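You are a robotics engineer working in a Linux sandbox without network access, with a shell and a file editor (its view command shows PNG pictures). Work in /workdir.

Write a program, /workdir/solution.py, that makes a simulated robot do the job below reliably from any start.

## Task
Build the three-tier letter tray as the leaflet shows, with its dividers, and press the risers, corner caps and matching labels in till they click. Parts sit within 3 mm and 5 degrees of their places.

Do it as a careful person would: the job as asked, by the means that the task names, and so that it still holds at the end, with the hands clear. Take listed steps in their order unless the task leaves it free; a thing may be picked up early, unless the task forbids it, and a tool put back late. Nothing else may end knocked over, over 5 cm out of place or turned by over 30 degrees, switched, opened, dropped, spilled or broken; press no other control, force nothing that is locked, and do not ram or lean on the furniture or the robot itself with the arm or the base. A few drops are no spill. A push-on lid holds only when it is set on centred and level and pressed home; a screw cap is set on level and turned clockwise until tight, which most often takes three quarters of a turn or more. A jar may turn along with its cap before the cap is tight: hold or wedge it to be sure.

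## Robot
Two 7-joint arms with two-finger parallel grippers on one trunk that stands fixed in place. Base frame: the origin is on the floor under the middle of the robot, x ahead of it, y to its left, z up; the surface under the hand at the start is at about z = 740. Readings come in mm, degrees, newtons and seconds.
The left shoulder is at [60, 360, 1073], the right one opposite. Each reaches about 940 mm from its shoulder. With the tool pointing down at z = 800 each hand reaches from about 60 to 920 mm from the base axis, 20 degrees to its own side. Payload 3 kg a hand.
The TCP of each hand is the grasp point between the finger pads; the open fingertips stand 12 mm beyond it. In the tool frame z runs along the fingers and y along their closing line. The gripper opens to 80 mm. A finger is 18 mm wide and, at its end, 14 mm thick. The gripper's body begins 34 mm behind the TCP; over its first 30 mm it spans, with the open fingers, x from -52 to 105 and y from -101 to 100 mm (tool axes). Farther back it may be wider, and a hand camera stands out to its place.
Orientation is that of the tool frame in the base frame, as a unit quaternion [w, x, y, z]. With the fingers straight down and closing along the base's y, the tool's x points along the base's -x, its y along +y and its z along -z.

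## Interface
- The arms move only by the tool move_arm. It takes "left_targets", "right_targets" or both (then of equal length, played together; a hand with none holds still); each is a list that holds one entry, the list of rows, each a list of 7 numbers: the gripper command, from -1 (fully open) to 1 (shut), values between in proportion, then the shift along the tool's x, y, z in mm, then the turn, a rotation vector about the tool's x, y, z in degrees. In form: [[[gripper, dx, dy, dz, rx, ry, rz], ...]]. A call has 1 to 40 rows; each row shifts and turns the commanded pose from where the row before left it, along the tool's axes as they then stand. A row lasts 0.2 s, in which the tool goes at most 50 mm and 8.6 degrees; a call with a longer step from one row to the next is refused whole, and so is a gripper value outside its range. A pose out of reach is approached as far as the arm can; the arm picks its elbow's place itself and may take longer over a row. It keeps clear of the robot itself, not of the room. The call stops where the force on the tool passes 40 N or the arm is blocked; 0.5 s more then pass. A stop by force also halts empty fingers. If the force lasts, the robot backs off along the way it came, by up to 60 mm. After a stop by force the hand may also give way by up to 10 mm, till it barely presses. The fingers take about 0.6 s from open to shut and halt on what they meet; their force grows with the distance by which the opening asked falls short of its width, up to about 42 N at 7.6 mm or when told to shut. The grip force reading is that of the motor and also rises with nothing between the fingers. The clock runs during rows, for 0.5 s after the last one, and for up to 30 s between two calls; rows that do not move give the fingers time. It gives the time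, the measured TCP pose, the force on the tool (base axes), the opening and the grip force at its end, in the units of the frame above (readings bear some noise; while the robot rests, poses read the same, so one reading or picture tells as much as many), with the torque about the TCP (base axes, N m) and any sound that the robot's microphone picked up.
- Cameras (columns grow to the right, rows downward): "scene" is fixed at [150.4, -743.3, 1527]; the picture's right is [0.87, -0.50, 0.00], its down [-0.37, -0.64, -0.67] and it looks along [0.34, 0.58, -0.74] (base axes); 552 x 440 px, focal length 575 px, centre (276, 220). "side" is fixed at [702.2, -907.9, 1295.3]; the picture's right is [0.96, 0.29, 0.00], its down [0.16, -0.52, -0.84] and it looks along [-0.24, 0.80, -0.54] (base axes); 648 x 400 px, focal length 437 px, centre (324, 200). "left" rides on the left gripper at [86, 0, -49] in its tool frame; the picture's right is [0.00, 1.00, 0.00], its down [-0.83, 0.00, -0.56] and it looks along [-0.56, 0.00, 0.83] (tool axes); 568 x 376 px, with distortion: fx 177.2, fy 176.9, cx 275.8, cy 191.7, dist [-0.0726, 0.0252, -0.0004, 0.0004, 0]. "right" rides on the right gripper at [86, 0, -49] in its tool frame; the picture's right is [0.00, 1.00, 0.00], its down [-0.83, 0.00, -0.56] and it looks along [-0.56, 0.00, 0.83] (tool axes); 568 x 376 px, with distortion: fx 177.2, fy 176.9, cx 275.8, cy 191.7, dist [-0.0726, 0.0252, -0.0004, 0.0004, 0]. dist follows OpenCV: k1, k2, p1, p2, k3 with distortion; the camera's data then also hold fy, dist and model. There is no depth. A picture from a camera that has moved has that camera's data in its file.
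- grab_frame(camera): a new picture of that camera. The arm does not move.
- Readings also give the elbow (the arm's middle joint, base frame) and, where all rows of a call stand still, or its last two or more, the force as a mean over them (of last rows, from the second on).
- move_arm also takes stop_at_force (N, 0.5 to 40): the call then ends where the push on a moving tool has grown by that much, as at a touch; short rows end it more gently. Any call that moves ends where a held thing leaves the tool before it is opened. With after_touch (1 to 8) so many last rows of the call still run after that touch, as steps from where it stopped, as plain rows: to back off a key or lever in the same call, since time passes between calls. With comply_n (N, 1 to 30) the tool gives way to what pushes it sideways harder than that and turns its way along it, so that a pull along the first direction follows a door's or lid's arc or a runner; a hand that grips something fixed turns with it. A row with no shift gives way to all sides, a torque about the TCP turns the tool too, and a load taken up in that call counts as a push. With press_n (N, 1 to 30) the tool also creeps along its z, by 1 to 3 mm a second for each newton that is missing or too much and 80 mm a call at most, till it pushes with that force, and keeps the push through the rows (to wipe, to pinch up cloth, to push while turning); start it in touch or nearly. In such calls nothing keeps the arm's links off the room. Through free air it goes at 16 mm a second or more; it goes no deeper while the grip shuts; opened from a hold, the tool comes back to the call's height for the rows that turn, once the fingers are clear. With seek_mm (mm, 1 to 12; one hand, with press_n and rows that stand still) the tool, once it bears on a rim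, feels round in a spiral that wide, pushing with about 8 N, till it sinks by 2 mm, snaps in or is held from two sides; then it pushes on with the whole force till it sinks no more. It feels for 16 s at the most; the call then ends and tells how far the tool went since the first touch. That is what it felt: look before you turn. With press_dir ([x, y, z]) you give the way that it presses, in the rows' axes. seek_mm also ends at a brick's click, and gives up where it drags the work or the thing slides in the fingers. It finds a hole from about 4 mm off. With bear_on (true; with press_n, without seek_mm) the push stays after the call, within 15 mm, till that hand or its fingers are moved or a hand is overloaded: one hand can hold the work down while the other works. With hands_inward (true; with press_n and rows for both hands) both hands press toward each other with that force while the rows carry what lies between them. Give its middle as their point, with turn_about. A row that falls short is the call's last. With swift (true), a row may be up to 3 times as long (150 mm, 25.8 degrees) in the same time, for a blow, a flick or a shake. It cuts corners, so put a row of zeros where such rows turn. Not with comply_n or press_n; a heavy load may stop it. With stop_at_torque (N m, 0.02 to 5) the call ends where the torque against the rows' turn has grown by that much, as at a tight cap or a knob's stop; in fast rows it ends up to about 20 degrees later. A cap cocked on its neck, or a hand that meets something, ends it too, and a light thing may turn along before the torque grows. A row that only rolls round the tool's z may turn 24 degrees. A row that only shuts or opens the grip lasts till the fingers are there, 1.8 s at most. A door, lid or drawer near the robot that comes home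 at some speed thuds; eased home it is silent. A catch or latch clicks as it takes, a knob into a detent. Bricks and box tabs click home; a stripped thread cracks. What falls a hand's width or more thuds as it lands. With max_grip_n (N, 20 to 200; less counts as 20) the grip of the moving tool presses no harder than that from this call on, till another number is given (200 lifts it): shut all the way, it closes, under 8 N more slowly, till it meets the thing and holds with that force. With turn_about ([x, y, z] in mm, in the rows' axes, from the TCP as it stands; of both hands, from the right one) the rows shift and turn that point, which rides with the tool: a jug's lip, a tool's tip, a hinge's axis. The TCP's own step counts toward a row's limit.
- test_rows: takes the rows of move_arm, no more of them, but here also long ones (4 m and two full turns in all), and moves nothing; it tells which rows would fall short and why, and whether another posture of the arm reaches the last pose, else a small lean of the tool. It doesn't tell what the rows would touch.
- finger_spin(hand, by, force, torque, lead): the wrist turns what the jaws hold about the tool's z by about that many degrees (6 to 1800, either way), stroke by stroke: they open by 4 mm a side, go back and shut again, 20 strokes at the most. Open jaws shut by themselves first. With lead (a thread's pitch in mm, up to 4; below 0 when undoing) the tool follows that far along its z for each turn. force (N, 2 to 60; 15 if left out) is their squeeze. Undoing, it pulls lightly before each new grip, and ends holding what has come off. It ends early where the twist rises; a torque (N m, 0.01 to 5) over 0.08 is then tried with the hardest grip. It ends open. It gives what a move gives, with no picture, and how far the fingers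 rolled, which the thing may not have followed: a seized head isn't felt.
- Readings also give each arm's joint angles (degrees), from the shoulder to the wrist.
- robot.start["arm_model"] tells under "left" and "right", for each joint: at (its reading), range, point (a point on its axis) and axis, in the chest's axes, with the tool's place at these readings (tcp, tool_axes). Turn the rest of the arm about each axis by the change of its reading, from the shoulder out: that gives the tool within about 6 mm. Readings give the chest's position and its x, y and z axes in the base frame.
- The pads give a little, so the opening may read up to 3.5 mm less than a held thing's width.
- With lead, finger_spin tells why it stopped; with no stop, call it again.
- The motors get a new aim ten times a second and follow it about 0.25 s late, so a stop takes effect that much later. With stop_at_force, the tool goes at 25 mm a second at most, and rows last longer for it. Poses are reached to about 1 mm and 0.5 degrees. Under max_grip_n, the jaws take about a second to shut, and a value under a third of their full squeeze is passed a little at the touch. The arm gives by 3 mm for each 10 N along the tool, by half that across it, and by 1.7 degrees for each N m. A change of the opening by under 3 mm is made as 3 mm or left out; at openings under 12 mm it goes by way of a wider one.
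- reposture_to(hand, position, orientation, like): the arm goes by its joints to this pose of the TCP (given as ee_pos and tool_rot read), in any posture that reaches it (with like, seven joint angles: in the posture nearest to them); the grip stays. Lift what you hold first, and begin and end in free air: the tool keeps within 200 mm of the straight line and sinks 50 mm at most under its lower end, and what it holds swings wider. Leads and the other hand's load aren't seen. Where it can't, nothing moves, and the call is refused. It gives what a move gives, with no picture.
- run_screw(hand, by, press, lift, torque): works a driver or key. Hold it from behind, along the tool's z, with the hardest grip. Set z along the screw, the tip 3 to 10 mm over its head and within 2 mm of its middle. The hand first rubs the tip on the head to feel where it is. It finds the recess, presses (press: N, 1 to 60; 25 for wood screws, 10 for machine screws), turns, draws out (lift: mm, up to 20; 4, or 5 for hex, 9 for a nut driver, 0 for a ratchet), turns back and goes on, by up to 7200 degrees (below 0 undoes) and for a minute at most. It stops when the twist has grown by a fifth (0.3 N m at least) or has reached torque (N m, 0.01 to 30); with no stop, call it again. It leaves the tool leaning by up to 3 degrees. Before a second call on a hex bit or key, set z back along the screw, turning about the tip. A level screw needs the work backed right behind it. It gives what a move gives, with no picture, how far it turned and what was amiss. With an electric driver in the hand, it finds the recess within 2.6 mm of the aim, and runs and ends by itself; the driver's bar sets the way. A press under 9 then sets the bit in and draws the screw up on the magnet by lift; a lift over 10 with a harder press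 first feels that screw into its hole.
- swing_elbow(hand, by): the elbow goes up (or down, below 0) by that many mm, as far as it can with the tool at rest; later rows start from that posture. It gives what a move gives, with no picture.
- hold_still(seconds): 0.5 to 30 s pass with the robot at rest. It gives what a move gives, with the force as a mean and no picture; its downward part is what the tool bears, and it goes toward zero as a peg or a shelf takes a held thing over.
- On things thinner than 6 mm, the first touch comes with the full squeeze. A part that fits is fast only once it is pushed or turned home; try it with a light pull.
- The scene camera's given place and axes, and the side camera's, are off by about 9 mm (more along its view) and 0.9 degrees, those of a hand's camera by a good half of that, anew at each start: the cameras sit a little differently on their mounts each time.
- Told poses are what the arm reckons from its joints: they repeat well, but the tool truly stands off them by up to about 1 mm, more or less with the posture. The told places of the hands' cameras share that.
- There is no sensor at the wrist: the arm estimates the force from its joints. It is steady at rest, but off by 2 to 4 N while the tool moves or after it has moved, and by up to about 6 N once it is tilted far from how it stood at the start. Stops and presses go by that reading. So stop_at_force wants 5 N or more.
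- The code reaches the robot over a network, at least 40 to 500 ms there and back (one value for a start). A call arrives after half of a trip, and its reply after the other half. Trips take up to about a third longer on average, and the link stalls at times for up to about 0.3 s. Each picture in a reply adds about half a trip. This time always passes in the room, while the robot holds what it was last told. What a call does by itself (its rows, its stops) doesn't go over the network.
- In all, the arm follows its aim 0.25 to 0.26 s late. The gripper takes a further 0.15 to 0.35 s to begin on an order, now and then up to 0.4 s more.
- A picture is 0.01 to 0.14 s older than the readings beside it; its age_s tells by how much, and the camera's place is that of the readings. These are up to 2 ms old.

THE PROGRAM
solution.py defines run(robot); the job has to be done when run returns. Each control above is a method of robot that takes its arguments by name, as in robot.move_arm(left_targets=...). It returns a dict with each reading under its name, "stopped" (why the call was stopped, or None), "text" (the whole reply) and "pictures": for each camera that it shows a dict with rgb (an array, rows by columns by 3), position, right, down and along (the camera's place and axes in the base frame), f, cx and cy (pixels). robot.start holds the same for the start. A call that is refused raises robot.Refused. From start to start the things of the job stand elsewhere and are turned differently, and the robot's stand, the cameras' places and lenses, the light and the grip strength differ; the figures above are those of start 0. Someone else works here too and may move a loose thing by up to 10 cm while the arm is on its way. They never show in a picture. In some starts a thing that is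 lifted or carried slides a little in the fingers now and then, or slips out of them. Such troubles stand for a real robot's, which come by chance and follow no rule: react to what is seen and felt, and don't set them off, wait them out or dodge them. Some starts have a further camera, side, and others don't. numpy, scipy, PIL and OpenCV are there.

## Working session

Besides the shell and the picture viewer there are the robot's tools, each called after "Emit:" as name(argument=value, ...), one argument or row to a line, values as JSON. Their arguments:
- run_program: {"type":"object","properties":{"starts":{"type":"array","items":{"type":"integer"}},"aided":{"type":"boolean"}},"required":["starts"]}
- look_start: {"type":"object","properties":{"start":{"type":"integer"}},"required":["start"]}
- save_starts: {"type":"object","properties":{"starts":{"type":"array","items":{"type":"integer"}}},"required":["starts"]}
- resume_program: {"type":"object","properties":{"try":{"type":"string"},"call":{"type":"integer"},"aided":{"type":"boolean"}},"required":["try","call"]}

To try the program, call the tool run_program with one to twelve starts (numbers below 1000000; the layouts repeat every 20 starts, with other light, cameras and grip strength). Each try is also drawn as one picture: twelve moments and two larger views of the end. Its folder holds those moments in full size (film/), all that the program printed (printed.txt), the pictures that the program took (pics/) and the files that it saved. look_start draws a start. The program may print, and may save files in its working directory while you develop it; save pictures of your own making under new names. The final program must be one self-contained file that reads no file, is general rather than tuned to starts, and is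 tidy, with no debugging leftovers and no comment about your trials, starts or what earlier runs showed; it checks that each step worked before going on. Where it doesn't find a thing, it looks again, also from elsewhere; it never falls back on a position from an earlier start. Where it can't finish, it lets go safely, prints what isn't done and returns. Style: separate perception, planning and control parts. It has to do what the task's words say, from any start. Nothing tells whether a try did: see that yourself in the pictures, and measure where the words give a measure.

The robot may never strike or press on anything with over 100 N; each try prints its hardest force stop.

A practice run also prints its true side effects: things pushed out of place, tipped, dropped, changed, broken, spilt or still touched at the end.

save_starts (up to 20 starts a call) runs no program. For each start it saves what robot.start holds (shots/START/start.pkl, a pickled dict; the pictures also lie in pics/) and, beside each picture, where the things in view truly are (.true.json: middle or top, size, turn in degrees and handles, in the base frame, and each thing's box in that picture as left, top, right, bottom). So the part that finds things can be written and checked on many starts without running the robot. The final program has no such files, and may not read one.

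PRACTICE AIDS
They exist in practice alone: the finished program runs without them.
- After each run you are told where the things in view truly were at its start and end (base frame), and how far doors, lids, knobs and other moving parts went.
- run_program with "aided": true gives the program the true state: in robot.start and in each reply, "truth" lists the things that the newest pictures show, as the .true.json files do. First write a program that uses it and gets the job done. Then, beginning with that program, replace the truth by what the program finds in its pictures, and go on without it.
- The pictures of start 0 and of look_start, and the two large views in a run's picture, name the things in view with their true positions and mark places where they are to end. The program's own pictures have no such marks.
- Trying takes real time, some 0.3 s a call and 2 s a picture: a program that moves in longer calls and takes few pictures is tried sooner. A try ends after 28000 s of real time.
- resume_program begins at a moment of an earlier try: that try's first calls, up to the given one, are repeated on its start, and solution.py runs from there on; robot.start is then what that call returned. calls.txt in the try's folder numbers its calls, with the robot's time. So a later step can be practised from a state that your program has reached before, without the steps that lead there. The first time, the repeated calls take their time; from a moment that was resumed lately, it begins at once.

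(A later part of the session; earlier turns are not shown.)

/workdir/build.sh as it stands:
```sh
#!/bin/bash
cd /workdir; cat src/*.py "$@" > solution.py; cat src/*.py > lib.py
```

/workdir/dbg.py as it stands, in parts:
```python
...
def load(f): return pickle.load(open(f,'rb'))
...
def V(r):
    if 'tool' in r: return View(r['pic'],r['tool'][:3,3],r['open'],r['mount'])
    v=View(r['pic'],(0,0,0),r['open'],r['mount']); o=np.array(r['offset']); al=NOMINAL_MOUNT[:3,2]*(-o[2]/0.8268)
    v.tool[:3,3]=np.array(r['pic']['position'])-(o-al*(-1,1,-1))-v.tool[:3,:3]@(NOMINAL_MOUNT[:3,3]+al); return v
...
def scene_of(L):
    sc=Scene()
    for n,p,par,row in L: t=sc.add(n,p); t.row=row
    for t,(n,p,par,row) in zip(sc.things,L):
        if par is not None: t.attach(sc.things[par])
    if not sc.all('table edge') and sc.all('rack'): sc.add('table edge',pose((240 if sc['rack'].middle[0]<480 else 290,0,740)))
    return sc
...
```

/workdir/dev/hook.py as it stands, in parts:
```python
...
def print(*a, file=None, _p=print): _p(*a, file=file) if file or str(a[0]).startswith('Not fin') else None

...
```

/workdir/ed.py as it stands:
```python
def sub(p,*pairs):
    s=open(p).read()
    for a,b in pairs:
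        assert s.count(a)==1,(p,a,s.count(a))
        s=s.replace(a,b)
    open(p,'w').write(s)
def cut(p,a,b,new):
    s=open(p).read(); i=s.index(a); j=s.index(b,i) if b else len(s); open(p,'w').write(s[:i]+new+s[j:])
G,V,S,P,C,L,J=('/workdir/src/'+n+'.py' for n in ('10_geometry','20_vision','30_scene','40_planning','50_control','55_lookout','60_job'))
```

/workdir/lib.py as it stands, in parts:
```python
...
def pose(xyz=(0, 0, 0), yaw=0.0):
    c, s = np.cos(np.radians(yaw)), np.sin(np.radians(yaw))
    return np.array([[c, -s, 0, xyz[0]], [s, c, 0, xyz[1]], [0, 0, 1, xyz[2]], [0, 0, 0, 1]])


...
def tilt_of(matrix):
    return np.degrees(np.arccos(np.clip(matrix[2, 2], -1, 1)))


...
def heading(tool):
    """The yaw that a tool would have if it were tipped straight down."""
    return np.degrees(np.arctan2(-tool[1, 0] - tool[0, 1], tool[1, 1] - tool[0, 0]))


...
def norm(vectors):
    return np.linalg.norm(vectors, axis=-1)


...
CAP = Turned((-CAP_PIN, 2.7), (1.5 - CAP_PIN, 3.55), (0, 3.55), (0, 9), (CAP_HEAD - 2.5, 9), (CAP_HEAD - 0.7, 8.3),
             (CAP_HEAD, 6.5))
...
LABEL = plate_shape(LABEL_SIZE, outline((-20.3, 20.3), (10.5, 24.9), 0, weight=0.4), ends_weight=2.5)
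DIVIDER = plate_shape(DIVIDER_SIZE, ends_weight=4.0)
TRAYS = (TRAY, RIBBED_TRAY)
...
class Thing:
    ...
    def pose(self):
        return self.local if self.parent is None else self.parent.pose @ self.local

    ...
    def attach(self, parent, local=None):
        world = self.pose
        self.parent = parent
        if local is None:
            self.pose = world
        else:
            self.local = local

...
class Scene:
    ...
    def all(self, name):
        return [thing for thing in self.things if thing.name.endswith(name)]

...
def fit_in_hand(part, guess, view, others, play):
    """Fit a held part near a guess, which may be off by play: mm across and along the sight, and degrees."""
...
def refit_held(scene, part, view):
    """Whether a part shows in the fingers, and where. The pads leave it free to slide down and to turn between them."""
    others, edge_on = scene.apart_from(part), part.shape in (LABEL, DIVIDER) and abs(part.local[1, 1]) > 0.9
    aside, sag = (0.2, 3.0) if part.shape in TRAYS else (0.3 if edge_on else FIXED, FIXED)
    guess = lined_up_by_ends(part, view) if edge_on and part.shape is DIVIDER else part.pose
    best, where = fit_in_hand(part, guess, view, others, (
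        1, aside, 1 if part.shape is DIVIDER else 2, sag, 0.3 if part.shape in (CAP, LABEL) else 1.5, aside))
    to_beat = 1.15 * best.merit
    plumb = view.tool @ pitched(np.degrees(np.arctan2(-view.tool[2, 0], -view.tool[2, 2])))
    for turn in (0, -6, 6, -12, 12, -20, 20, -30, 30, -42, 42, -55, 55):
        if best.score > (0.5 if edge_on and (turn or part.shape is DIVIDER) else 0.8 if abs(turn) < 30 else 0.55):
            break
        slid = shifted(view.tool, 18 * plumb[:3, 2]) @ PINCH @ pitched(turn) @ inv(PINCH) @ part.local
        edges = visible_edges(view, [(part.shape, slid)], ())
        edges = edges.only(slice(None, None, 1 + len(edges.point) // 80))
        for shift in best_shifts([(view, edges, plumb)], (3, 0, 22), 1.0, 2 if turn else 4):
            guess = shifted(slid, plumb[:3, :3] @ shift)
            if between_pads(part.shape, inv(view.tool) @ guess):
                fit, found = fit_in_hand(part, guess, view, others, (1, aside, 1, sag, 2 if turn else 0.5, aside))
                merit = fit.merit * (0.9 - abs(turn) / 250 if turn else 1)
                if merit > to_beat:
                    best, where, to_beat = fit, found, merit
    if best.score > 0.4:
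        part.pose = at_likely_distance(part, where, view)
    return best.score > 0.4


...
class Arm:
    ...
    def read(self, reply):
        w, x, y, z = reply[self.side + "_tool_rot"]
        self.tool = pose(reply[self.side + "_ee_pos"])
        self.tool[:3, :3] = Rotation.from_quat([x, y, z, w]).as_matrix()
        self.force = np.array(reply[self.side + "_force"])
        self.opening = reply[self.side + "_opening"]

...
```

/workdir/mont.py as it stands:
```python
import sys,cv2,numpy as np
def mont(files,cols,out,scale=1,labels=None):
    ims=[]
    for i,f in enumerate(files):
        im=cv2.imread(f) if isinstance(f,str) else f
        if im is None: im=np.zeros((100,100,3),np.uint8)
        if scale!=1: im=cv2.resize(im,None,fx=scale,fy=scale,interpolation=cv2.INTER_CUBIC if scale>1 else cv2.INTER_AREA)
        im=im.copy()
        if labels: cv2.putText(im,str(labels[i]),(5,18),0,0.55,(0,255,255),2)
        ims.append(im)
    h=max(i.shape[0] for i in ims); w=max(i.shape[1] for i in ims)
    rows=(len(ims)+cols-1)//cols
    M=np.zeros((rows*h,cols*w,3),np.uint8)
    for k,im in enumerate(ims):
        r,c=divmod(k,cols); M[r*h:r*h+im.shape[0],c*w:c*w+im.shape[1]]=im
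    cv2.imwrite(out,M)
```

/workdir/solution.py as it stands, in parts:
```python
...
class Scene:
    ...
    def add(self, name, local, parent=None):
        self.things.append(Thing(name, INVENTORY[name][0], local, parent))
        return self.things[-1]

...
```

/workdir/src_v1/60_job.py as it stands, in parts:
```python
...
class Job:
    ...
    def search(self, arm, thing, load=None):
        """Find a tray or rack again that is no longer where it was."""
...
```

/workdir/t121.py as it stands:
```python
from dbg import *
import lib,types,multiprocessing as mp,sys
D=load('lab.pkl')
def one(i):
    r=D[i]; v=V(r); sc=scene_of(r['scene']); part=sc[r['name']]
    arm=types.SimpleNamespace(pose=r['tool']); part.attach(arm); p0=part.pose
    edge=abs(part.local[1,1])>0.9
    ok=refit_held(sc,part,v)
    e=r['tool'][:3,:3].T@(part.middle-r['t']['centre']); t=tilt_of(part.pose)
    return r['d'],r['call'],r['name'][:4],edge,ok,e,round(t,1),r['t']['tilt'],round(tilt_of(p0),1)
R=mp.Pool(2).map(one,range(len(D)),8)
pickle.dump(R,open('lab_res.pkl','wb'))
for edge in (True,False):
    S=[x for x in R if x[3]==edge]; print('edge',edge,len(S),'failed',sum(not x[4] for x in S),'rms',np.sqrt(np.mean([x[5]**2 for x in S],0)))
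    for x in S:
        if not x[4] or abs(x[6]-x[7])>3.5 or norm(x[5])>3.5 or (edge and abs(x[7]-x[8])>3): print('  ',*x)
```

```bash
cd /workdir && awk -F'[][]' '$2>=564 && $2<=650' runs/041_start523/log.txt | grep -v "#.*stopped" | cut -c1-190 | head -50; awk -F'[][]' '$2>=837 && $2<=880' runs/041_start523/log.txt | cut -c1-230 | head -20
```

```text
[564] PICK riser [ 530. -173.  754.] right hd 89 lean 0 w 13.1 cost 0.0  cpu 183
[566]   refit rack [ 0.28 -0.39  0.    0.    0.    0.05] 0.81 942
[571]   closed 13.2 [-0.4   0.29 -0.4 ]
[574]   held riser [ 1.52  0.06 24.88 -0.03  1.02  0.01] 0.12 20 0.55 True
[574]   refit orange tray [ 0.75  0.04  0.    0.    0.   -0.1 ] 0.66 382
[585]   touch [ 0.42 -0.42  9.18] -> [ 0.52 -0.42  9.18] lean 1 True yaw 89.96 89.96 T [-0.   -0.02 -0.01]
[587]   press (12,) False [ 0.7  -1.19  8.98]
[590]   held riser [ 1.42  0.03 -0.42 -0.01  2.03 -0.  ] 0.46 77 0.54 True
[590]   refit orange tray [0.1  0.13 0.   0.   0.   0.  ] 0.71 431
[596]   touch [0.41 0.1  9.79] -> [0.61 0.11 7.89] lean 3 True yaw 89.88 89.88 T [ 0.17 -0.15  0.1 ]
[598]   press (12,) False [ 0.7  -0.56  7.69]
[601]   held riser [ 0.35  0.01  0.39 -0.01  0.03  0.  ] 0.45 77 0.53 True
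[601]   refit orange tray [0.03 0.04 0.   0.   0.   0.02] 0.72 443
[611]   touch [0.42 0.05 9.58] -> [0.31 0.25 7.38] lean 3 True yaw 89.93 89.93 T [ 0.04 -0.37  0.03]
[613]   press (12,) False [ 1.05 -0.46  7.17]
[616]   held riser [12.05 -0.02 -1.92  0.04 14.24 -0.  ] 0.39 65 0.52 True
[616]   refit orange tray [-0.07 -0.06  0.    0.    0.   -0.01] 0.69 366
[627]   touch [-0.14 -0.48  9.26] -> [ 0.02 -0.61 -0.84] lean 18 True yaw 89.94 -89.97 T [-0.29 -0.18 -0.17]
[629]   press (21,) False [-0.4  -1.45 -1.54]
[631]   press (25,) False [-0.05 -1.99 -2.24]
[633]   press (29,) False [-0.41 -1.15 -4.44]
[634]   held riser [-9.24 -0.03 -1.36  0.04 -9.82 -0.01] 0.34 42 0.66 True
[634] TROUBLE the riser goes down without a click
[634] SETDOWN riser [ 420. -327.  794.]
[636]   touch [ 417.8 -326.6  813.5] -> [ 418.2 -327.4  796.8] lean 0 True yaw 0 0 T [-0.05 -0.24 -0.23]
[647]   fallen riser 0.63 [ 417.6  -323.98  770.9 ] z [ 0. -0.  1.] x [ 0.21 -0.98 -0.  ]
[650] PICK riser [ 418. -324.  748.] right hd -48 lean 0 w 13.1 cost 0.0  cpu 198
[837] PICK cap [ 671. -265.  748.] right hd 105 lean 0 w 16.7 cost 1.8  cpu 213
[839]   cap 0.98 [ 671.51 -264.79  747.51] tilt 0 yaw 0
[844]   closed 16.6 [ 0.01  0.01 -0.49]
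[847]   held cap [ 0.03  0.02  0.   -0.    0.15 -0.  ] 0.83 70 0.83 True
[847]   refit cream tray [0. 0. 0. 0. 0. 0.] 0.50 290
[855]   # ['left hand out of reach, approached as far as the arm can: row 12 (row 12: the arm is stretched; short by 9.0 mm and 5.0 degrees)']
[855] TROUBLE the left arm fell short
[857] SETDOWN cap [ 480. -450.  748.]
[859]   touch [ 479.  -449.5  777.3] -> [ 479.8 -449.5  762.7] lean 0 True yaw 0 0 T [ 0.18  0.15 -0.12]
[870]   cap 0.87 [ 479.92 -449.02  747.39] tilt 0 yaw 0
[873] PICK cap [ 480. -449.  747.] right hd 45 lean 0 w 16.7 cost 0.6  cpu 217
[875]   cap 0.86 [ 479.21 -449.93  747.29] tilt 0 yaw 0
```

```bash
cd /workdir && cat t122.py; cat t116.py; cat dbg.py
```

```text
from dbg import *
import sys
d=sys.argv[1]; nm=sys.argv[2]
for c in map(int,sys.argv[3:]):
    r=load(f'{d}/v{c:04d}.pkl'); v=V(r); T=r['tool']; F=pose(yaw=heading(T))[:3,:3]
    t=min([t for t in r['truth'] if nm in t['name']],key=lambda t:norm(t['centre']-T[:3,3]))
    e=min([e for e in r['scene'] if nm in e[0]],key=lambda e:norm(e[1][:3,3]-T[:3,3])); sh=INVENTORY[e[0]][0]
    tr=[(x['name'][:4],F.T@(apply([e for e in r['scene'] if e[0][:4]==x['name'][:4] and 'tray' in e[0]][0][1],(0,0,15))-x['centre']),round(wrap(yaw_of([e for e in r['scene'] if e[0][:4]==x['name'][:4] and 'tray' in e[0]][0][1])-x['yaw']),1)) for x in r['truth'] if 'letter' in x['name'] and norm(x['centre']-T[:3,3])<170]
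    print(c,'model-true',F.T@(apply(e[1],sh.middle)-t['centre']),'tilt',t['tilt'],round(tilt_of(e[1]),1),'lean',(F.T@T[:3,2]).round(2),tr[-1:])
from dbg import *
import sys
d=sys.argv[1]; p=eval(sys.argv[2]); ims=[]
for c in sys.argv[3:]:
    r=load(f'{d}/v{int(c):04d}.pkl'); v=V(r); ims.append(crop_at(v,p,60,3))
cv2.imwrite('v/a.png',np.hstack(ims))
from lib import *
import pickle
from mont import mont
np.set_printoptions(precision=2,suppress=True,linewidth=170)
def load(f): return pickle.load(open(f,'rb'))
def draw(view,matches,sc=3,crop=None):
    im=cv2.resize(np.ascontiguousarray(view.image.astype(np.uint8)[:,:,::-1]),None,fx=sc,fy=sc,interpolation=cv2.INTER_CUBIC)
    for m in matches:
        for p,o,c in zip(m.pixel,m.offset,m.contrast):
            cv2.circle(im,tuple(np.round(((p+.5)*sc-.5)*16).astype(int)),14,(0,255,0) if abs(o)<.7 and c>6 else (255,0,255),-1,cv2.LINE_AA,4)
    if crop=='auto':
        p=np.vstack([m.pixel for m in matches]);lo=np.maximum(p.min(0)-10,0);hi=p.max(0)+10;crop=(*lo.astype(int),*hi.astype(int))
    if crop: im=im[int(crop[1]*sc):int(crop[3]*sc),int(crop[0]*sc):int(crop[2]*sc)]
    return im
def V(r):
    if 'tool' in r: return View(r['pic'],r['tool'][:3,3],r['open'],r['mount'])
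    v=View(r['pic'],(0,0,0),r['open'],r['mount']); o=np.array(r['offset']); al=NOMINAL_MOUNT[:3,2]*(-o[2]/0.8268)
    v.tool[:3,3]=np.array(r['pic']['position'])-(o-al*(-1,1,-1))-v.tool[:3,:3]@(NOMINAL_MOUNT[:3,3]+al); return v
def crop_at(v,p,r=30,sc=4,matches=()):
    px=v.project(np.array(p,float)).astype(int); x0,y0=np.clip(px-r,0,(568-2*r,376-2*r))
    return draw(v,matches,sc,(x0,y0,x0+2*r,y0+2*r))
def scene_of(L):
    sc=Scene()
    for n,p,par,row in L: t=sc.add(n,p); t.row=row
    for t,(n,p,par,row) in zip(sc.things,L):
        if par is not None: t.attach(sc.things[par])
    if not sc.all('table edge') and sc.all('rack'): sc.add('table edge',pose((240 if sc['rack'].middle[0]<480 else 290,0,740)))
    return sc
def state_scene(f):
    st=load(f); scene=Scene()
    for n, local, par, row, fitted, sure in st['things']:
        t = scene.add(n, local); t.row, t.fitted, t.sure = row, fitted, sure
    for t, e in zip(scene.things, st['things']): t.parent = None if e[2] is None else scene.things[e[2]]
    if not scene.all('table edge'): scene.add('table edge',pose((240 if scene['rack'].middle[0]<480 else 290,0,740)))
    scene.bare = st['bare']; return scene, STEPS[len(STEPS) - st['steps']:]
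```

```bash
cd /workdir && awk -F'[][]' '$2>=387 && $2<=470' runs/041_start526/log.txt | grep -v "#.*stopped\|press" | cut -c1-130 | head -28;  awk -F'[][]' '$2>=490 && $2<=545' runs/041_start523/log.txt | grep -v "#.*stopped\|press" | cut -c1-130 | head -16; cat > t125.py <<'E'
import glob,re,numpy as np,collections
cnt=collections.defaultdict(collections.Counter)
for f in sorted(glob.glob('runs/03[2-9]_*/log.txt')+glob.glob('runs/04*/log.txt')):
    if '461' in f: continue
    for b in open(f).read().split('PICK')[1:]:
        name=re.match(r' (.*?) \[',b)[1].split()[-1]
        if name in('tray','divider'): continue
        T=[(float(m[2].split()[2]),m[3]) for m in re.finditer(r'touch \[(.*?)\] -> \[(.*?)\] lean (\d+)',b.split('TOPPED')[0]) if float(m[2].split()[2])<100]
        T=[t for t in T if t[0]!=0]
        if not T: continue
        cnt[name,round(int(T[0][1])/12)*12][len(T)]+=1
for k,v in sorted(cnt.items()): print(k,sorted(v.items()))
E
python3 t125.py; grep -n "def at_likely_distance" -A16 src/30_scene.py;  grep -n "def fit_in_hand" -A12 src/30_scene.py
```

```text
[387] PICK riser [426. 175. 754.] left hd -59 lean 12 w 13.1 cost 2.9  cpu 82
[389]   refit rack [-0.96  0.32  0.    0.    0.    0.09] 0.83 1257
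[394]   closed 13.3 [ 0.    0.19 -0.57]
[397]   held riser [ 1.42 -0.09 -0.63 -0.    3.72 -0.01] 0.71 112 0.71 True
[397]   refit orange tray [0.72 1.62 0.   0.   0.   0.15] 0.73 273
[408]   touch [-0.02  0.12  9.18] -> [-0.2  -0.02  7.48] lean 16 True yaw 45.06 45.06 T [ 0.03  0.24 -0.05]
[413]   held riser [ 0.12 -0.08  0.01  0.01  0.25 -0.  ] 0.65 104 0.65 True
[413]   refit orange tray [ 0.16 -0.22  0.    0.    0.   -0.06] 0.69 243
[424]   touch [0.65 0.15 9.04] -> [0.57 0.14 7.84] lean 16 True yaw 45.14 45.14 T [ 0.02 -0.09  0.07]
[429]   held riser [ 0.05 -0.07 -0.01  0.    0.13 -0.  ] 0.65 104 0.68 True
[429]   refit orange tray [ 0.04 -0.07  0.    0.    0.    0.03] 0.68 239
[440]   touch [ 0.1  -0.35  9.24] -> [ 0.03 -0.47  7.44] lean 16 True yaw 44.78 44.78 T [ 0.02 -0.01 -0.14]
[445]   held riser [ 0.69 -0.1  -0.15  0.    1.62 -0.01] 0.62 105 0.70 True
[445]   refit orange tray [ 0.29  0.04  0.    0.    0.   -0.04] 0.66 233
[456]   touch [-0.49 -0.18  9.18] -> [-0.58 -0.2   7.58] lean 18 True yaw 45.46 45.46 T [-0.24  0.37 -0.03]
[461]   held riser [ 0.08 -0.08  0.01  0.    0.17 -0.  ] 0.67 112 0.75 True
[461]   refit orange tray [-0.26  0.22  0.    0.    0.   -0.09] 0.63 223
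[467]   touch [-0.28  0.69  9.35] -> [0.15 0.   7.46] lean 18 True yaw 45.14 45.09 T [-0.17  0.18 -0.08]
[490] PICK riser [ 480. -173.  754.] right hd 59 lean 12 w 13.1 cost 3.1  cpu 178
[492]   refit rack [-0.18  0.72  0.    0.    0.   -0.22] 0.80 1043
[497]   closed 13.2 [-0.08 -0.2  -1.37]
[500]   held riser [ 1.28  0.01 -0.58 -0.01  3.28  0.  ] 0.80 137 0.80 True
[500]   refit orange tray [-0.26  0.29  0.    0.    0.   -0.06] 0.64 388
[511]   touch [ 0.07 -0.34  9.18] -> [ 0.21 -0.44  7.68] lean 15 True yaw 75.0 74.99 T [0.24 0.04 0.09]
[516]   held riser [-0.    0.02 -0.07 -0.01  0.08  0.  ] 0.80 139 0.80 True
[516]   refit orange tray [-0.07  0.35  0.    0.    0.   -0.04] 0.63 352
[527]   touch [ 0.34 -0.5   9.25] -> [ 0.42 -0.71  8.05] lean 15 True yaw 75.13 75.13 T [-0.22  0.15 -0.09]
[532]   held riser [-0.01  0.01 -0.    0.   -0.02 -0.  ] 0.76 135 0.76 True
[532]   refit orange tray [ 0.1  -0.06  0.    0.    0.   -0.  ] 0.66 365
[538]   touch [1.   0.01 9.36] -> [ 0.93 -0.06  8.06] lean 16 True yaw 75.11 75.11 T [-0.19 -0.19  0.14]
[543]   held riser [ 0.02  0.01 -0.01 -0.    0.05  0.  ] 0.81 145 0.81 True
[543]   refit orange tray [ 0.17  0.1   0.    0.    0.   -0.03] 0.63 350
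('cap', 0) [(1, 198)]
('cap', 12) [(1, 157)]
('cap', 24) [(1, 14)]
('cap', 36) [(1, 4), (5, 1), (14, 2)]
('label', 0) [(1, 232), (2, 18), (3, 6), (4, 2), (14, 1)]
('label', 12) [(1, 11), (4, 1), (14, 1)]
('label', 24) [(1, 10)]
('riser', 0) [(1, 680), (2, 5), (4, 2)]
('riser', 12) [(1, 54), (2, 7), (4, 1), (7, 1), (8, 1)]
283:def at_likely_distance(part, where, view):
284-    """One view hardly tells how far off a small part is: it has stayed near where it was, or has slid straight down."""
285-    if part.shape not in (RISER, CAP, LABEL):
286-        return where
287-    pinched = (inv(part.local) @ PINCH)[:3, 3]
288-    moved = apply(where, pinched) - apply(part.pose, pinched)
289-    sight = apply(where, part.shape.middle) - view.camera[:3, 3]
290-    weights = np.array([1, 1, 0.05 if norm(np.cross(moved, sight)) > 1.5 * norm(sight) else 1])
291-    return shifted(where, -sight * (moved @ (weights * sight)) / (sight @ (weights * sight)))
292-
293-
294-def lined_up_by_ends(divider, view):
295-    """The pose of a divider that is seen edge on, as a brown streak: its two ends tell how it has slid and turned."""
296-    eye = view.mount[:3, 3]
297-    corners = apply(divider.local, [(s * DIVIDER.high[0], 0, z) for s in (-1, 1) for z in (0, DIVIDER.high[2])]) - eye
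298-    order = np.argsort(np.arctan2(corners[:, 0], corners[:, 2]))
299-    slopes, offsets = [], []
274:def fit_in_hand(part, guess, view, others, play):
275-    """Fit a held part near a guess, which may be off by play: mm across and along the sight, and degrees."""
276-    x, _, z = apply(inv(view.tool) @ guess, part.shape.middle) - view.mount[:3, 3]
277-    frame = view.tool @ pitched(np.degrees(np.arctan2(x, z)))
278-    frame[:3, 3] = part.parent.pose[:3, 3]
279-    fit = Fit([(part.shape, inv(frame) @ guess)], frame, [view], play, FINE, others)
280-    return fit, fit.pose @ inv(frame) @ guess
281-
282-
283-def at_likely_distance(part, where, view):
284-    """One view hardly tells how far off a small part is: it has stayed near where it was, or has slid straight down."""
285-    if part.shape not in (RISER, CAP, LABEL):
286-        return where
```

```bash
cd /workdir && cat > t126.py <<'E'
from dbg import *
import glob,re,os,collections
rows=[]
for f in sorted(glob.glob('runs/03[6-9]_*/log.txt')+glob.glob('runs/04*/log.txt')):
    d=os.path.dirname(f)
    for b in open(f).read().split('PICK')[1:]:
        m=re.match(r' riser \[.*?\] (\w+) hd \S+ lean (\d+) w 13.1 cost \S+ (\w*) ?cpu',b)
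        if not m or m[3]=='HANDOVER': continue
        h=re.search(r'\[(\d+)\]   held riser \[(.*?)\] (\S+) (\S+) (\S+)',b)
        if not h: continue
        dv=np.array(h[2].split(),float); p=f'{d}/v{int(h[1]):04d}.pkl'
        if not os.path.exists(p): continue
        r=load(p); T=r['tool']
        c=[t for t in r['truth'] if 'riser' in t['name'] and norm(t['centre']-T[:3,3])<45]
        if not c: continue
        t=min(c,key=lambda t:norm(t['centre']-T[:3,3]))
        F=pose(yaw=heading(T))[:3,:3]
        n=len([1 for m2 in re.finditer(r'touch \[',b)])
        rows.append((d[5:],int(h[1]),round((F.T@T[:3,2])[0],1),dv[4],dv[2],t['tilt'],n))
pickle.dump(rows,open('ris.pkl','wb'))
for k in sorted({r[2] for r in rows}):
    S=[r for r in rows if r[2]==k and abs(r[4])<3]
    if S: print('lean x',k,len(S),'fit pitch mean %.2f sd %.2f'%(np.mean([r[3] for r in S]),np.std([r[3] for r in S])),'true tilt',collections.Counter(r[5] for r in S))
for r in rows:
    if abs(r[3])>1.8 or r[5]>1: print(*r)
E
python3 t126.py | head -70
```

```text
lean x -0.0 342 fit pitch mean 0.18 sd 0.50 true tilt Counter({0: 302, 1: 40})
lean x 0.2 35 fit pitch mean 1.35 sd 1.36 true tilt Counter({0: 32, 1: 3})
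036_start481 394 0.2 2.59 -0.31 0 1
036_start484 319 0.2 3.66 -0.99 1 2
036_start485 381 0.2 2.68 -0.45 0 1
037_start493 345 0.2 2.26 -0.22 0 2
037_start494 366 0.2 2.55 -0.35 0 2
037_start495 193 0.0 2.65 -0.24 0 1
037_start501 369 0.2 3.01 -1.13 0 1
037_start502 322 -0.0 2.07 -0.28 0 1
037_start503 351 0.2 2.69 -0.26 0 1
040_start505 335 0.2 2.33 -0.59 0 2
040_start506 107 0.0 2.15 -0.27 0 1
040_start506 215 -0.0 1.92 -0.26 0 1
040_start509 361 0.2 2.53 -0.9 0 1
040_start512 892 0.2 4.08 -0.71 0 1
040_start513 342 0.2 2.25 -0.32 0 1
041_start522 89 0.0 2.31 -0.1 0 1
041_start523 500 0.2 3.28 -0.58 0 4
041_start523 660 -0.0 3.23 14.61 1 4
041_start524 335 0.2 2.97 0.09 0 1
041_start526 397 0.2 3.72 -0.63 0 8
```

```bash
cd /workdir && cat > t127.py <<'E'
from dbg import *
import glob,re,os
D=[]
for f in sorted(glob.glob('runs/03[2-9]_*/log.txt')+glob.glob('runs/04*/log.txt')):
    d=os.path.dirname(f)
    for b in open(f).read().split('PICK')[1:]:
        m=re.match(r' riser \[(.*?)\] (\w+) hd \S+ lean (\d+) w (\S+) cost \S+ (\w*) ?cpu',b)
        if not m: continue
        for k,h in enumerate(re.finditer(r'\[(\d+)\]   held riser \[(.*?)\] (\S+) (\S+) (\S+)',b)):
            dv=np.array(h[2].split(),float); p=f'{d}/v{int(h[1]):04d}.pkl'
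            kind='hand' if m[5] else 'lean' if m[3]!='0' else 'slid' if norm(dv[:3])>3 else 'again' if k else 'stray' if abs(float(m[1].split()[2])-754)>1 else 'plain'
            if not os.path.exists(p) or kind=='plain' and abs(dv[4])<1.2 or kind=='lean' and k: continue
            r=load(p); T=r['tool']
            if not r['truth'] or 'look_at_seat' not in r['by']: continue
            c=[t for t in r['truth'] if 'riser' in t['name'] and norm(t['centre']-T[:3,3])<50]
            if c: r.update(t=min(c,key=lambda t:norm(t['centre']-T[:3,3])),d=d[5:],kind=kind); r.pop('truth'); D.append(r)
pickle.dump(D,open('risv.pkl','wb')); import collections; print(collections.Counter(r['kind'] for r in D))
E
python3 t127.py; cat > t128.py <<'E'
from dbg import *
import lib,types,multiprocessing as mp,sys
D=load('risv.pkl'); old=lib.fit_in_hand
def one(a):
    i,s=a; r=D[i]; v=V(r); sc=scene_of(r['scene']); part=min(sc.all('riser'),key=lambda t:norm(t.middle-r['tool'][:3,3]))
    lib.fit_in_hand=lambda p,g,v,o,play: old(p,g,v,o,(*play[:4],s if play[4]==1.5 else play[4],play[5]))
    part.attach(types.SimpleNamespace(pose=r['tool']))
    ok=refit_held(sc,part,v)
    return ok,round(tilt_of(part.pose),1)
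P=mp.Pool(2); SS=(0.3,0.6,1.5); R={s:P.map(one,[(i,s) for i in range(len(D))],4) for s in SS}
for kind in ('plain','lean','stray','slid','again','hand'):
    I=[i for i,r in enumerate(D) if r['kind']==kind]
    print(kind,len(I),[(s,round(float(np.sqrt(np.mean([(R[s][i][1]-D[i]['t']['tilt'])**2 for i in I]))),2),sum(not R[s][i][0] for i in I)) for s in SS] if I else '')
    for i in I:
        if D[i]['t']['tilt']>1 or abs(R[.3][i][1]-D[i]['t']['tilt'])>1.5: print('   ',D[i]['d'],D[i]['call'],'true',D[i]['t']['tilt'],[R[s][i][1] for s in SS])
E
./build.sh; OMP_NUM_THREADS=1 python3 t128.py
```

```text
Counter({'lean': 65, 'slid': 17, 'plain': 17, 'again': 11, 'hand': 4, 'stray': 1})
plain 17 [(0.3, 0.41, 0), (0.6, 0.98, 0), (1.5, 1.86, 0)]
lean 65 [(0.3, 0.55, 0), (0.6, 0.87, 0), (1.5, 1.73, 0)]
    035_start473 347 true 0 [np.float64(1.9), np.float64(2.4), np.float64(3.7)]
    037_start501 369 true 0 [np.float64(2.2), np.float64(2.4), np.float64(2.8)]
stray 1 [(0.3, 0.3, 0), (0.6, 0.5, 0), (1.5, 0.6, 0)]
slid 17 [(0.3, 1.11, 0), (0.6, 1.13, 0), (1.5, 2.82, 0)]
    032_start402 120 true 4 [np.float64(4.9), np.float64(4.9), np.float64(4.9)]
    032_start402 259 true 2 [np.float64(0.1), np.float64(0.1), np.float64(0.1)]
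    041_start523 616 true 3 [np.float64(0.3), np.float64(0.2), np.float64(14.0)]
    041_start523 660 true 1 [np.float64(3.1), np.float64(3.1), np.float64(3.1)]
again 11 [(0.3, 1.22, 0), (0.6, 1.11, 0), (1.5, 0.98, 0)]
    041_start523 590 true 2 [np.float64(0.2), np.float64(0.6), np.float64(1.8)]
    041_start523 601 true 3 [np.float64(0.3), np.float64(0.3), np.float64(0.3)]
    041_start523 671 true 2 [np.float64(0.3), np.float64(0.7), np.float64(1.0)]
hand 4 [(0.3, 0.85, 0), (0.6, 0.58, 0), (1.5, 0.54, 0)]
    040_start505 608 true 2 [np.float64(0.6), np.float64(1.4), np.float64(1.7)]
```

```bash
cd /workdir && python3 - <<'E'
from ed import *
sub(S,("""    best, where = fit_in_hand(part, guess, view, others, (
        1, aside, 1 if part.shape is DIVIDER else 2, sag, 0.3 if part.shape in (CAP, LABEL) else 1.5, aside))
""","""    sink, tip = (1, 1.5) if part.shape is DIVIDER else (2, 1.5) if part.shape in TRAYS else (2, 0.3)
    best, where = fit_in_hand(part, guess, view, others, (1, aside, sink, sag, tip, aside))
"""),("sag, 2 if turn else 0.5, aside))","sag, 2 if turn else min(tip, 0.5), aside))"))
E
./build.sh; sed -i 's/SS=(0.3,0.6,1.5)/SS=(0.3,)/' t128.py; OMP_NUM_THREADS=1 python3 t128.py;  OMP_NUM_THREADS=1 python3 t121.py | cut -c1-100 | head -14
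```

```text
plain 17 [(0.3, 0.41, 0)]
lean 65 [(0.3, 0.42, 0)]
stray 1 [(0.3, 0.3, 0)]
slid 17 [(0.3, 1.06, 0)]
    032_start402 120 true 4 [np.float64(4.9)]
    032_start402 259 true 2 [np.float64(0.1)]
    041_start523 616 true 3 [np.float64(0.3)]
    041_start523 660 true 1 [np.float64(3.1)]
again 11 [(0.3, 1.45, 0)]
    041_start523 590 true 2 [np.float64(0.2)]
    041_start523 601 true 3 [np.float64(0.3)]
    041_start523 671 true 2 [np.float64(0.3)]
    041_start523 687 true 0 [np.float64(2.9)]
hand 4 [(0.3, 0.85, 0)]
    040_start505 608 true 2 [np.float64(0.6)]
edge True 252 failed 0 rms [1.24 0.45 0.81]
   031_start322 181 teal True True [3.82 0.46 0.21] 0.2 3 0.3
   031_start322 192 teal True True [ 5.22 -0.04  0.14] 0.7 6 0.2
   034_start461 421 oran True True [-4.86  0.09  2.98] 0.3 0 0.3
   034_start461 434 oran True True [-6.17  0.07  4.06] 0.3 0 0.2
   034_start461 450 oran True True [-6.   -0.27  3.94] 0.3 0 0.2
   037_start494 165 teal True True [ 4.89  1.52 -4.85] 0.3 0 0.1
   037_start497 312 oran True True [ 4.07  0.27 -1.56] 0.3 0 0.1
   040_start512 308 oran True True [-0.83 -1.    3.49] 0.2 10 0.1
   040_start512 325 oran True True [-1.03 -0.34  3.44] 0.0 10 0.2
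   040_start512 342 oran True True [-1.48 -0.94  3.81] 0.3 10 0.1
edge False 3 failed 0 rms [0.66 0.43 0.75]
```

```bash
cd /workdir; awk 'length>120{print FILENAME":"FNR": "length}' src/*.py | wc -l; awk 'length>124{print FILENAME":"FNR": "length}' src/*.py; python3 -m pyflakes solution.py 2>&1 | head; python3 - <<'E'
import ast,re,collections
s=open('/workdir/solution.py').read(); t=ast.parse(s)
names=set()
for n in ast.walk(t):
    if isinstance(n,(ast.FunctionDef,ast.ClassDef)): names.add(n.name)
for n in t.body:
    if isinstance(n,ast.Assign):
        for x in ast.walk(n):
            if isinstance(x,ast.Name) and isinstance(x.ctx,ast.Store): names.add(x.id)
for n in ast.walk(t):
    if isinstance(n,ast.Attribute) and isinstance(n.ctx,ast.Store): names.add(n.attr)
w=collections.Counter(re.findall(r'\w+',s))
print([n for n in names if w[n]<2])
E
cat src/00_head.py; cat src/55_lookout.py
```

```text
33
src/10_geometry.py:291: 134
src/10_geometry.py:294: 142
src/40_planning.py:111: 126
src/40_planning.py:385: 128
src/40_planning.py:389: 125
src/60_job.py:36: 125
python3.13: No module named pyflakes
['__getitem__']
"""Build the three-tier letter tray in the order of its leaflet.

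Lengths are in mm, angles in degrees, forces in newtons. A pose is a 4x4 matrix.

  geometry    poses, and the shapes of the parts and of the hand
  perception  finds the parts in the hand cameras' pictures and fits their edges
  planning    chooses grasps and routes that keep the hand clear of everything
  control     moves the arms and feels for contact
  job         the leaflet's steps, each checked before the next
"""
import collections
import contextlib
import copy
import functools
import itertools

import cv2
import numpy as np
from scipy.ndimage import maximum_filter
from scipy.optimize import minimize
from scipy.spatial import ConvexHull
from scipy.spatial.transform import Rotation


class Trouble(Exception):
    """A step did not go as it should have."""


class OutOfReach(Trouble):
    """An arm could not follow its rows."""


class Lost(Exception):
    """The job cannot go on."""



# ====================================================================== looking about

# Where a camera looks from: x, y (to the arm's own side), z, the tool's yaw (likewise) and the opening.
TOUR = [(470, 450, 1060, 0, 80), (430, 230, 1060, 0, 30), (490, 90, 1050, -90, 80),
        (540, 190, 990, 0, 50), (350, 190, 990, 0, 80)]
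SECOND_TOUR = [(380, 400, 1000, -30, 80), (560, 370, 1000, 20, 50), (450, 290, 970, -90, 80),
               (560, 60, 1010, -20, 80), (370, 30, 1010, -40, 30)]

FAINT = 0.75                # a part that shows this clearly will do if no better one is found


class Lookout:
    """Takes the hands' cameras where they are needed and keeps the scene up to date."""

    def __init__(self, body):
        self.body, self.scene = body, body.scene

    def view_from(self, arm, tool):
        self.body.travel(arm, self.body.obstacles(arm).clear_height(arm.side, tool, 80))
        arm.move(arm.tool)
        return arm.look()

    def free_arms(self):
        return [arm for arm in self.body.arms.values() if not self.body.load(arm)]

    def tour(self, stops, rise=0):
        """Views of the whole table, by side."""
        views = {}
        for arm in self.free_arms():
            self.body.free(arm.side)
            side, views[arm.side] = SIDES[arm.side], []
            for x, y, z, yaw, arm.asked_opening in stops:
                views[arm.side].append(self.view_from(arm, viewpoint((x, y * side, z + rise), yaw * side)))
        return views

    def overlook(self, point, rise):
        """Three views of the table round a point."""
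        arm = self.body.free(min(self.free_arms(), key=lambda a: norm(shoulder(a.side) - point)).side)
        arm.asked_opening, side = 80, SIDES[arm.side]
        return [self.view_from(arm, viewpoint((np.clip(point[0] + dx, 350, 560),
                                               side * np.clip(side * point[1] + dy, -150, 480), z + rise), yaw * side))
                for dx, dy, z, yaw in ((-50, -40, 1060, 0), (20, 60, 1040, -80), (50, -20, 1020, -20))]

    def survey(self):
        """Calibrate the cameras and find everything."""
        for arm in self.body.arms.values():
            self.body.stand_aside(arm)
        views = {side: [] for side in SIDES}
        for stops in (TOUR, SECOND_TOUR):
            newest = self.tour(stops)
            for side in SIDES:
                if not views[side]:
                    self.body.arms[side].mount = find_mount(newest[side])
                views[side] += newest[side]
            self.take_stock(views, newest["left"] + newest["right"])
            if not self.scene.missing():
                break
        for name in self.scene.missing():
            if INVENTORY[name][0] not in SMALL:
                raise Lost(f"the {name} is not to be found")
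        self.scene.bare = bare_spots(self.scene, views["left"] + views["right"])

    def take_stock(self, views, newest):
        """Find everything afresh: the large things roughly, by them how the cameras sit, and then all of it exactly."""
        scene, everywhere = self.scene, views["left"] + views["right"]
        for _ in range(2):
            scene.things.clear()
            find_trays(scene, everywhere)
            find_racks(scene, everywhere)
            for side, arm in self.body.arms.items():
                arm.mount = calibrate_on(scene, views[side])
        find_table_edge(scene, everywhere)
        find_rack_contents(scene, everywhere)
        self.check_stands(newest)
        if len(scene.all("rack")) == 2:
            find_leaflet(scene, everywhere)
        if all(INVENTORY[name][0] in SMALL for name in scene.missing()):
            find_caps(scene, everywhere)
            for cap in scene.strays():
                with contextlib.suppress(Trouble):
                    if self.inspect(cap) < 1:
                        scene.things.remove(cap)

    def widening_views(self, point, rise=0):
        """Views of the place round a point, then of the whole table, then of the whole table from elsewhere."""
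        yield self.overlook(point, rise)
        for stops in (TOUR, SECOND_TOUR):
            yield sum(self.tour(stops, rise).values(), [])

    def relocate(self, thing):
        """Find a tray or a rack again that is no longer where it was. The cameras go as much higher as the stack is."""
        stack = self.scene.stack()
        find = find_loose_tray if thing.shape in TRAYS and thing not in stack else find_moved
        rise = (thing in stack) * (stack[-1].pose - stack[0].pose)[2, 3]
        thing.sure = any(find(self.scene, thing, views) for views in self.widening_views(thing.middle, rise))
        if not thing.sure:
            raise Lost(f"the {thing.name} is not to be found")

    def inspect(self, part):
        """Look at a small part from close by and note how it rests. Give how clearly it shows: from 1 on it is sure."""
        def reachable(side, tool):
            return self.body.arms[side].can_follow([at_height(tool, max(tool[2, 3], 980)), tool])

        views, clearness, part.sure = [], 0, False
        for side, tool in close_viewpoints(self.scene, part, reachable):
            arm = self.body.free(side)
            arm.asked_opening = 80
            views.append(self.view_from(arm, tool))
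        if views and part.parent is not None:
            refit(self.scene, part.parent, views)
            clearness = all(stands_at(self.scene, part.shape, part.pose, [view]) for view in views)
        elif views:
            merit, where = (fit_cap if part.shape is CAP else fit_fallen)(self.scene, part, views)
            clearness = merit / (0.6 if part.shape is CAP else 0.45)
            if clearness > FAINT:
                part.pose = where
        part.sure = clearness >= 1
        return clearness

    def look_for(self, name, last, steps):
        """Find a small part, last seen near a point, and add it to the scene. It may also have dropped into a seat."""
        scene, shape, tried = self.scene, INVENTORY[name][0], []
        for width, views in enumerate(self.widening_views(last)):
            self.check_stands(views)
            seats = [(rack, seat) for rack in scene.all("rack") for kind, seat in empty_seats(scene, rack) if kind is shape]
            seats += [(scene[s.tray], raised(s.seat, 1)) for s in steps if (s.name, s.tray) == (name, steps[0].tray)]
            places = likely_places(scene, Thing(name, shape, pose(last)), views)[:4]
            spots = np.array([last] + [apply(where, shape.middle) for where in places])[:, :2]
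            seats = [(stand, seat) for stand, seat in seats
                     if (width == 2 or norm((stand.pose @ seat)[:2, 3] - spots).min() < 30)
                     and stands_at(scene, shape, stand.pose @ seat, views, 0.3)]
            for stand, where in seats + [(None, where) for where in places]:
                part = Thing(name, shape, where, stand)
                if all(norm(part.middle - other.middle) > 20 for _, other in tried if other.parent is stand):
                    with contextlib.suppress(OutOfReach):
                        tried.append((self.inspect(part), part))
                    if part.sure:
                        return scene.things.append(part)
        clearness, part = best_of(tried + [(0, None)])
        if clearness > FAINT:
            part.sure = True
            scene.things.append(part)

    def check_stands(self, views):
        """Bring the poses of the trays and racks that these views show up to date."""
        for thing in self.scene.all("tray") + self.scene.all("rack"):
            if not any(t.parent is thing for t in self.scene.all("tray")):
                near = best_views(views, thing.shape, thing.pose, 2)
                if near and near[0].sees(apply(thing.pose, thing.shape.wires[::9])).mean() > 0.7:
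                    if not refit(self.scene, thing, near):
                        find_moved(self.scene, thing, near)
                    turn_if_reversed(self.scene, thing, near)

    def catch_up(self, steps):
        """Look again for whatever is not sure to be where it was, large things first, and for what the next step lacks."""
        for thing in sorted(self.scene.things, key=lambda thing: thing.shape in SMALL):
            if not thing.sure and thing.shape in SMALL:
                self.scene.things.remove(thing)
                self.look_for(thing.name, thing.middle, steps)
            elif not thing.sure:
                self.relocate(thing)
        if not self.scene.spare(steps[0].name):
            self.look_for(steps[0].name, np.array([*TABLE_MIDDLE, TABLE_Z]), steps)
        if not self.scene.spare(steps[0].name):
            raise Lost(f"the {steps[0].name} is not to be found")

    def confirm(self, arm, part):
        """Look at a part from just over its hold; give whether it is there, and bring its pose up to date."""
        view = arm.look()
        if part.shape is CAP and part.parent is None:
            merit, where = fit_cap(self.scene, part, [view])
            part.sure = merit > 0.7
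            if part.sure:
                part.pose = where
        elif part.shape in TRAYS and tilt_of(part.pose) > 3:
            merit, where = fit_freely(self.scene, part, [view], part.pose, COARSE)
            part.sure = merit > 0.3
            if part.sure:
                part.pose = where
        elif part.parent is None or part.shape in TRAYS:
            part.sure = refit(self.scene, part, [view]) and not turn_if_reversed(self.scene, part, [view])
        elif refit(self.scene, part.parent, [view]):
            part.sure = stands_at(self.scene, part.shape, part.pose, [view], 0.3)
        else:
            part.parent.sure = False
            return False
        return part.sure
```

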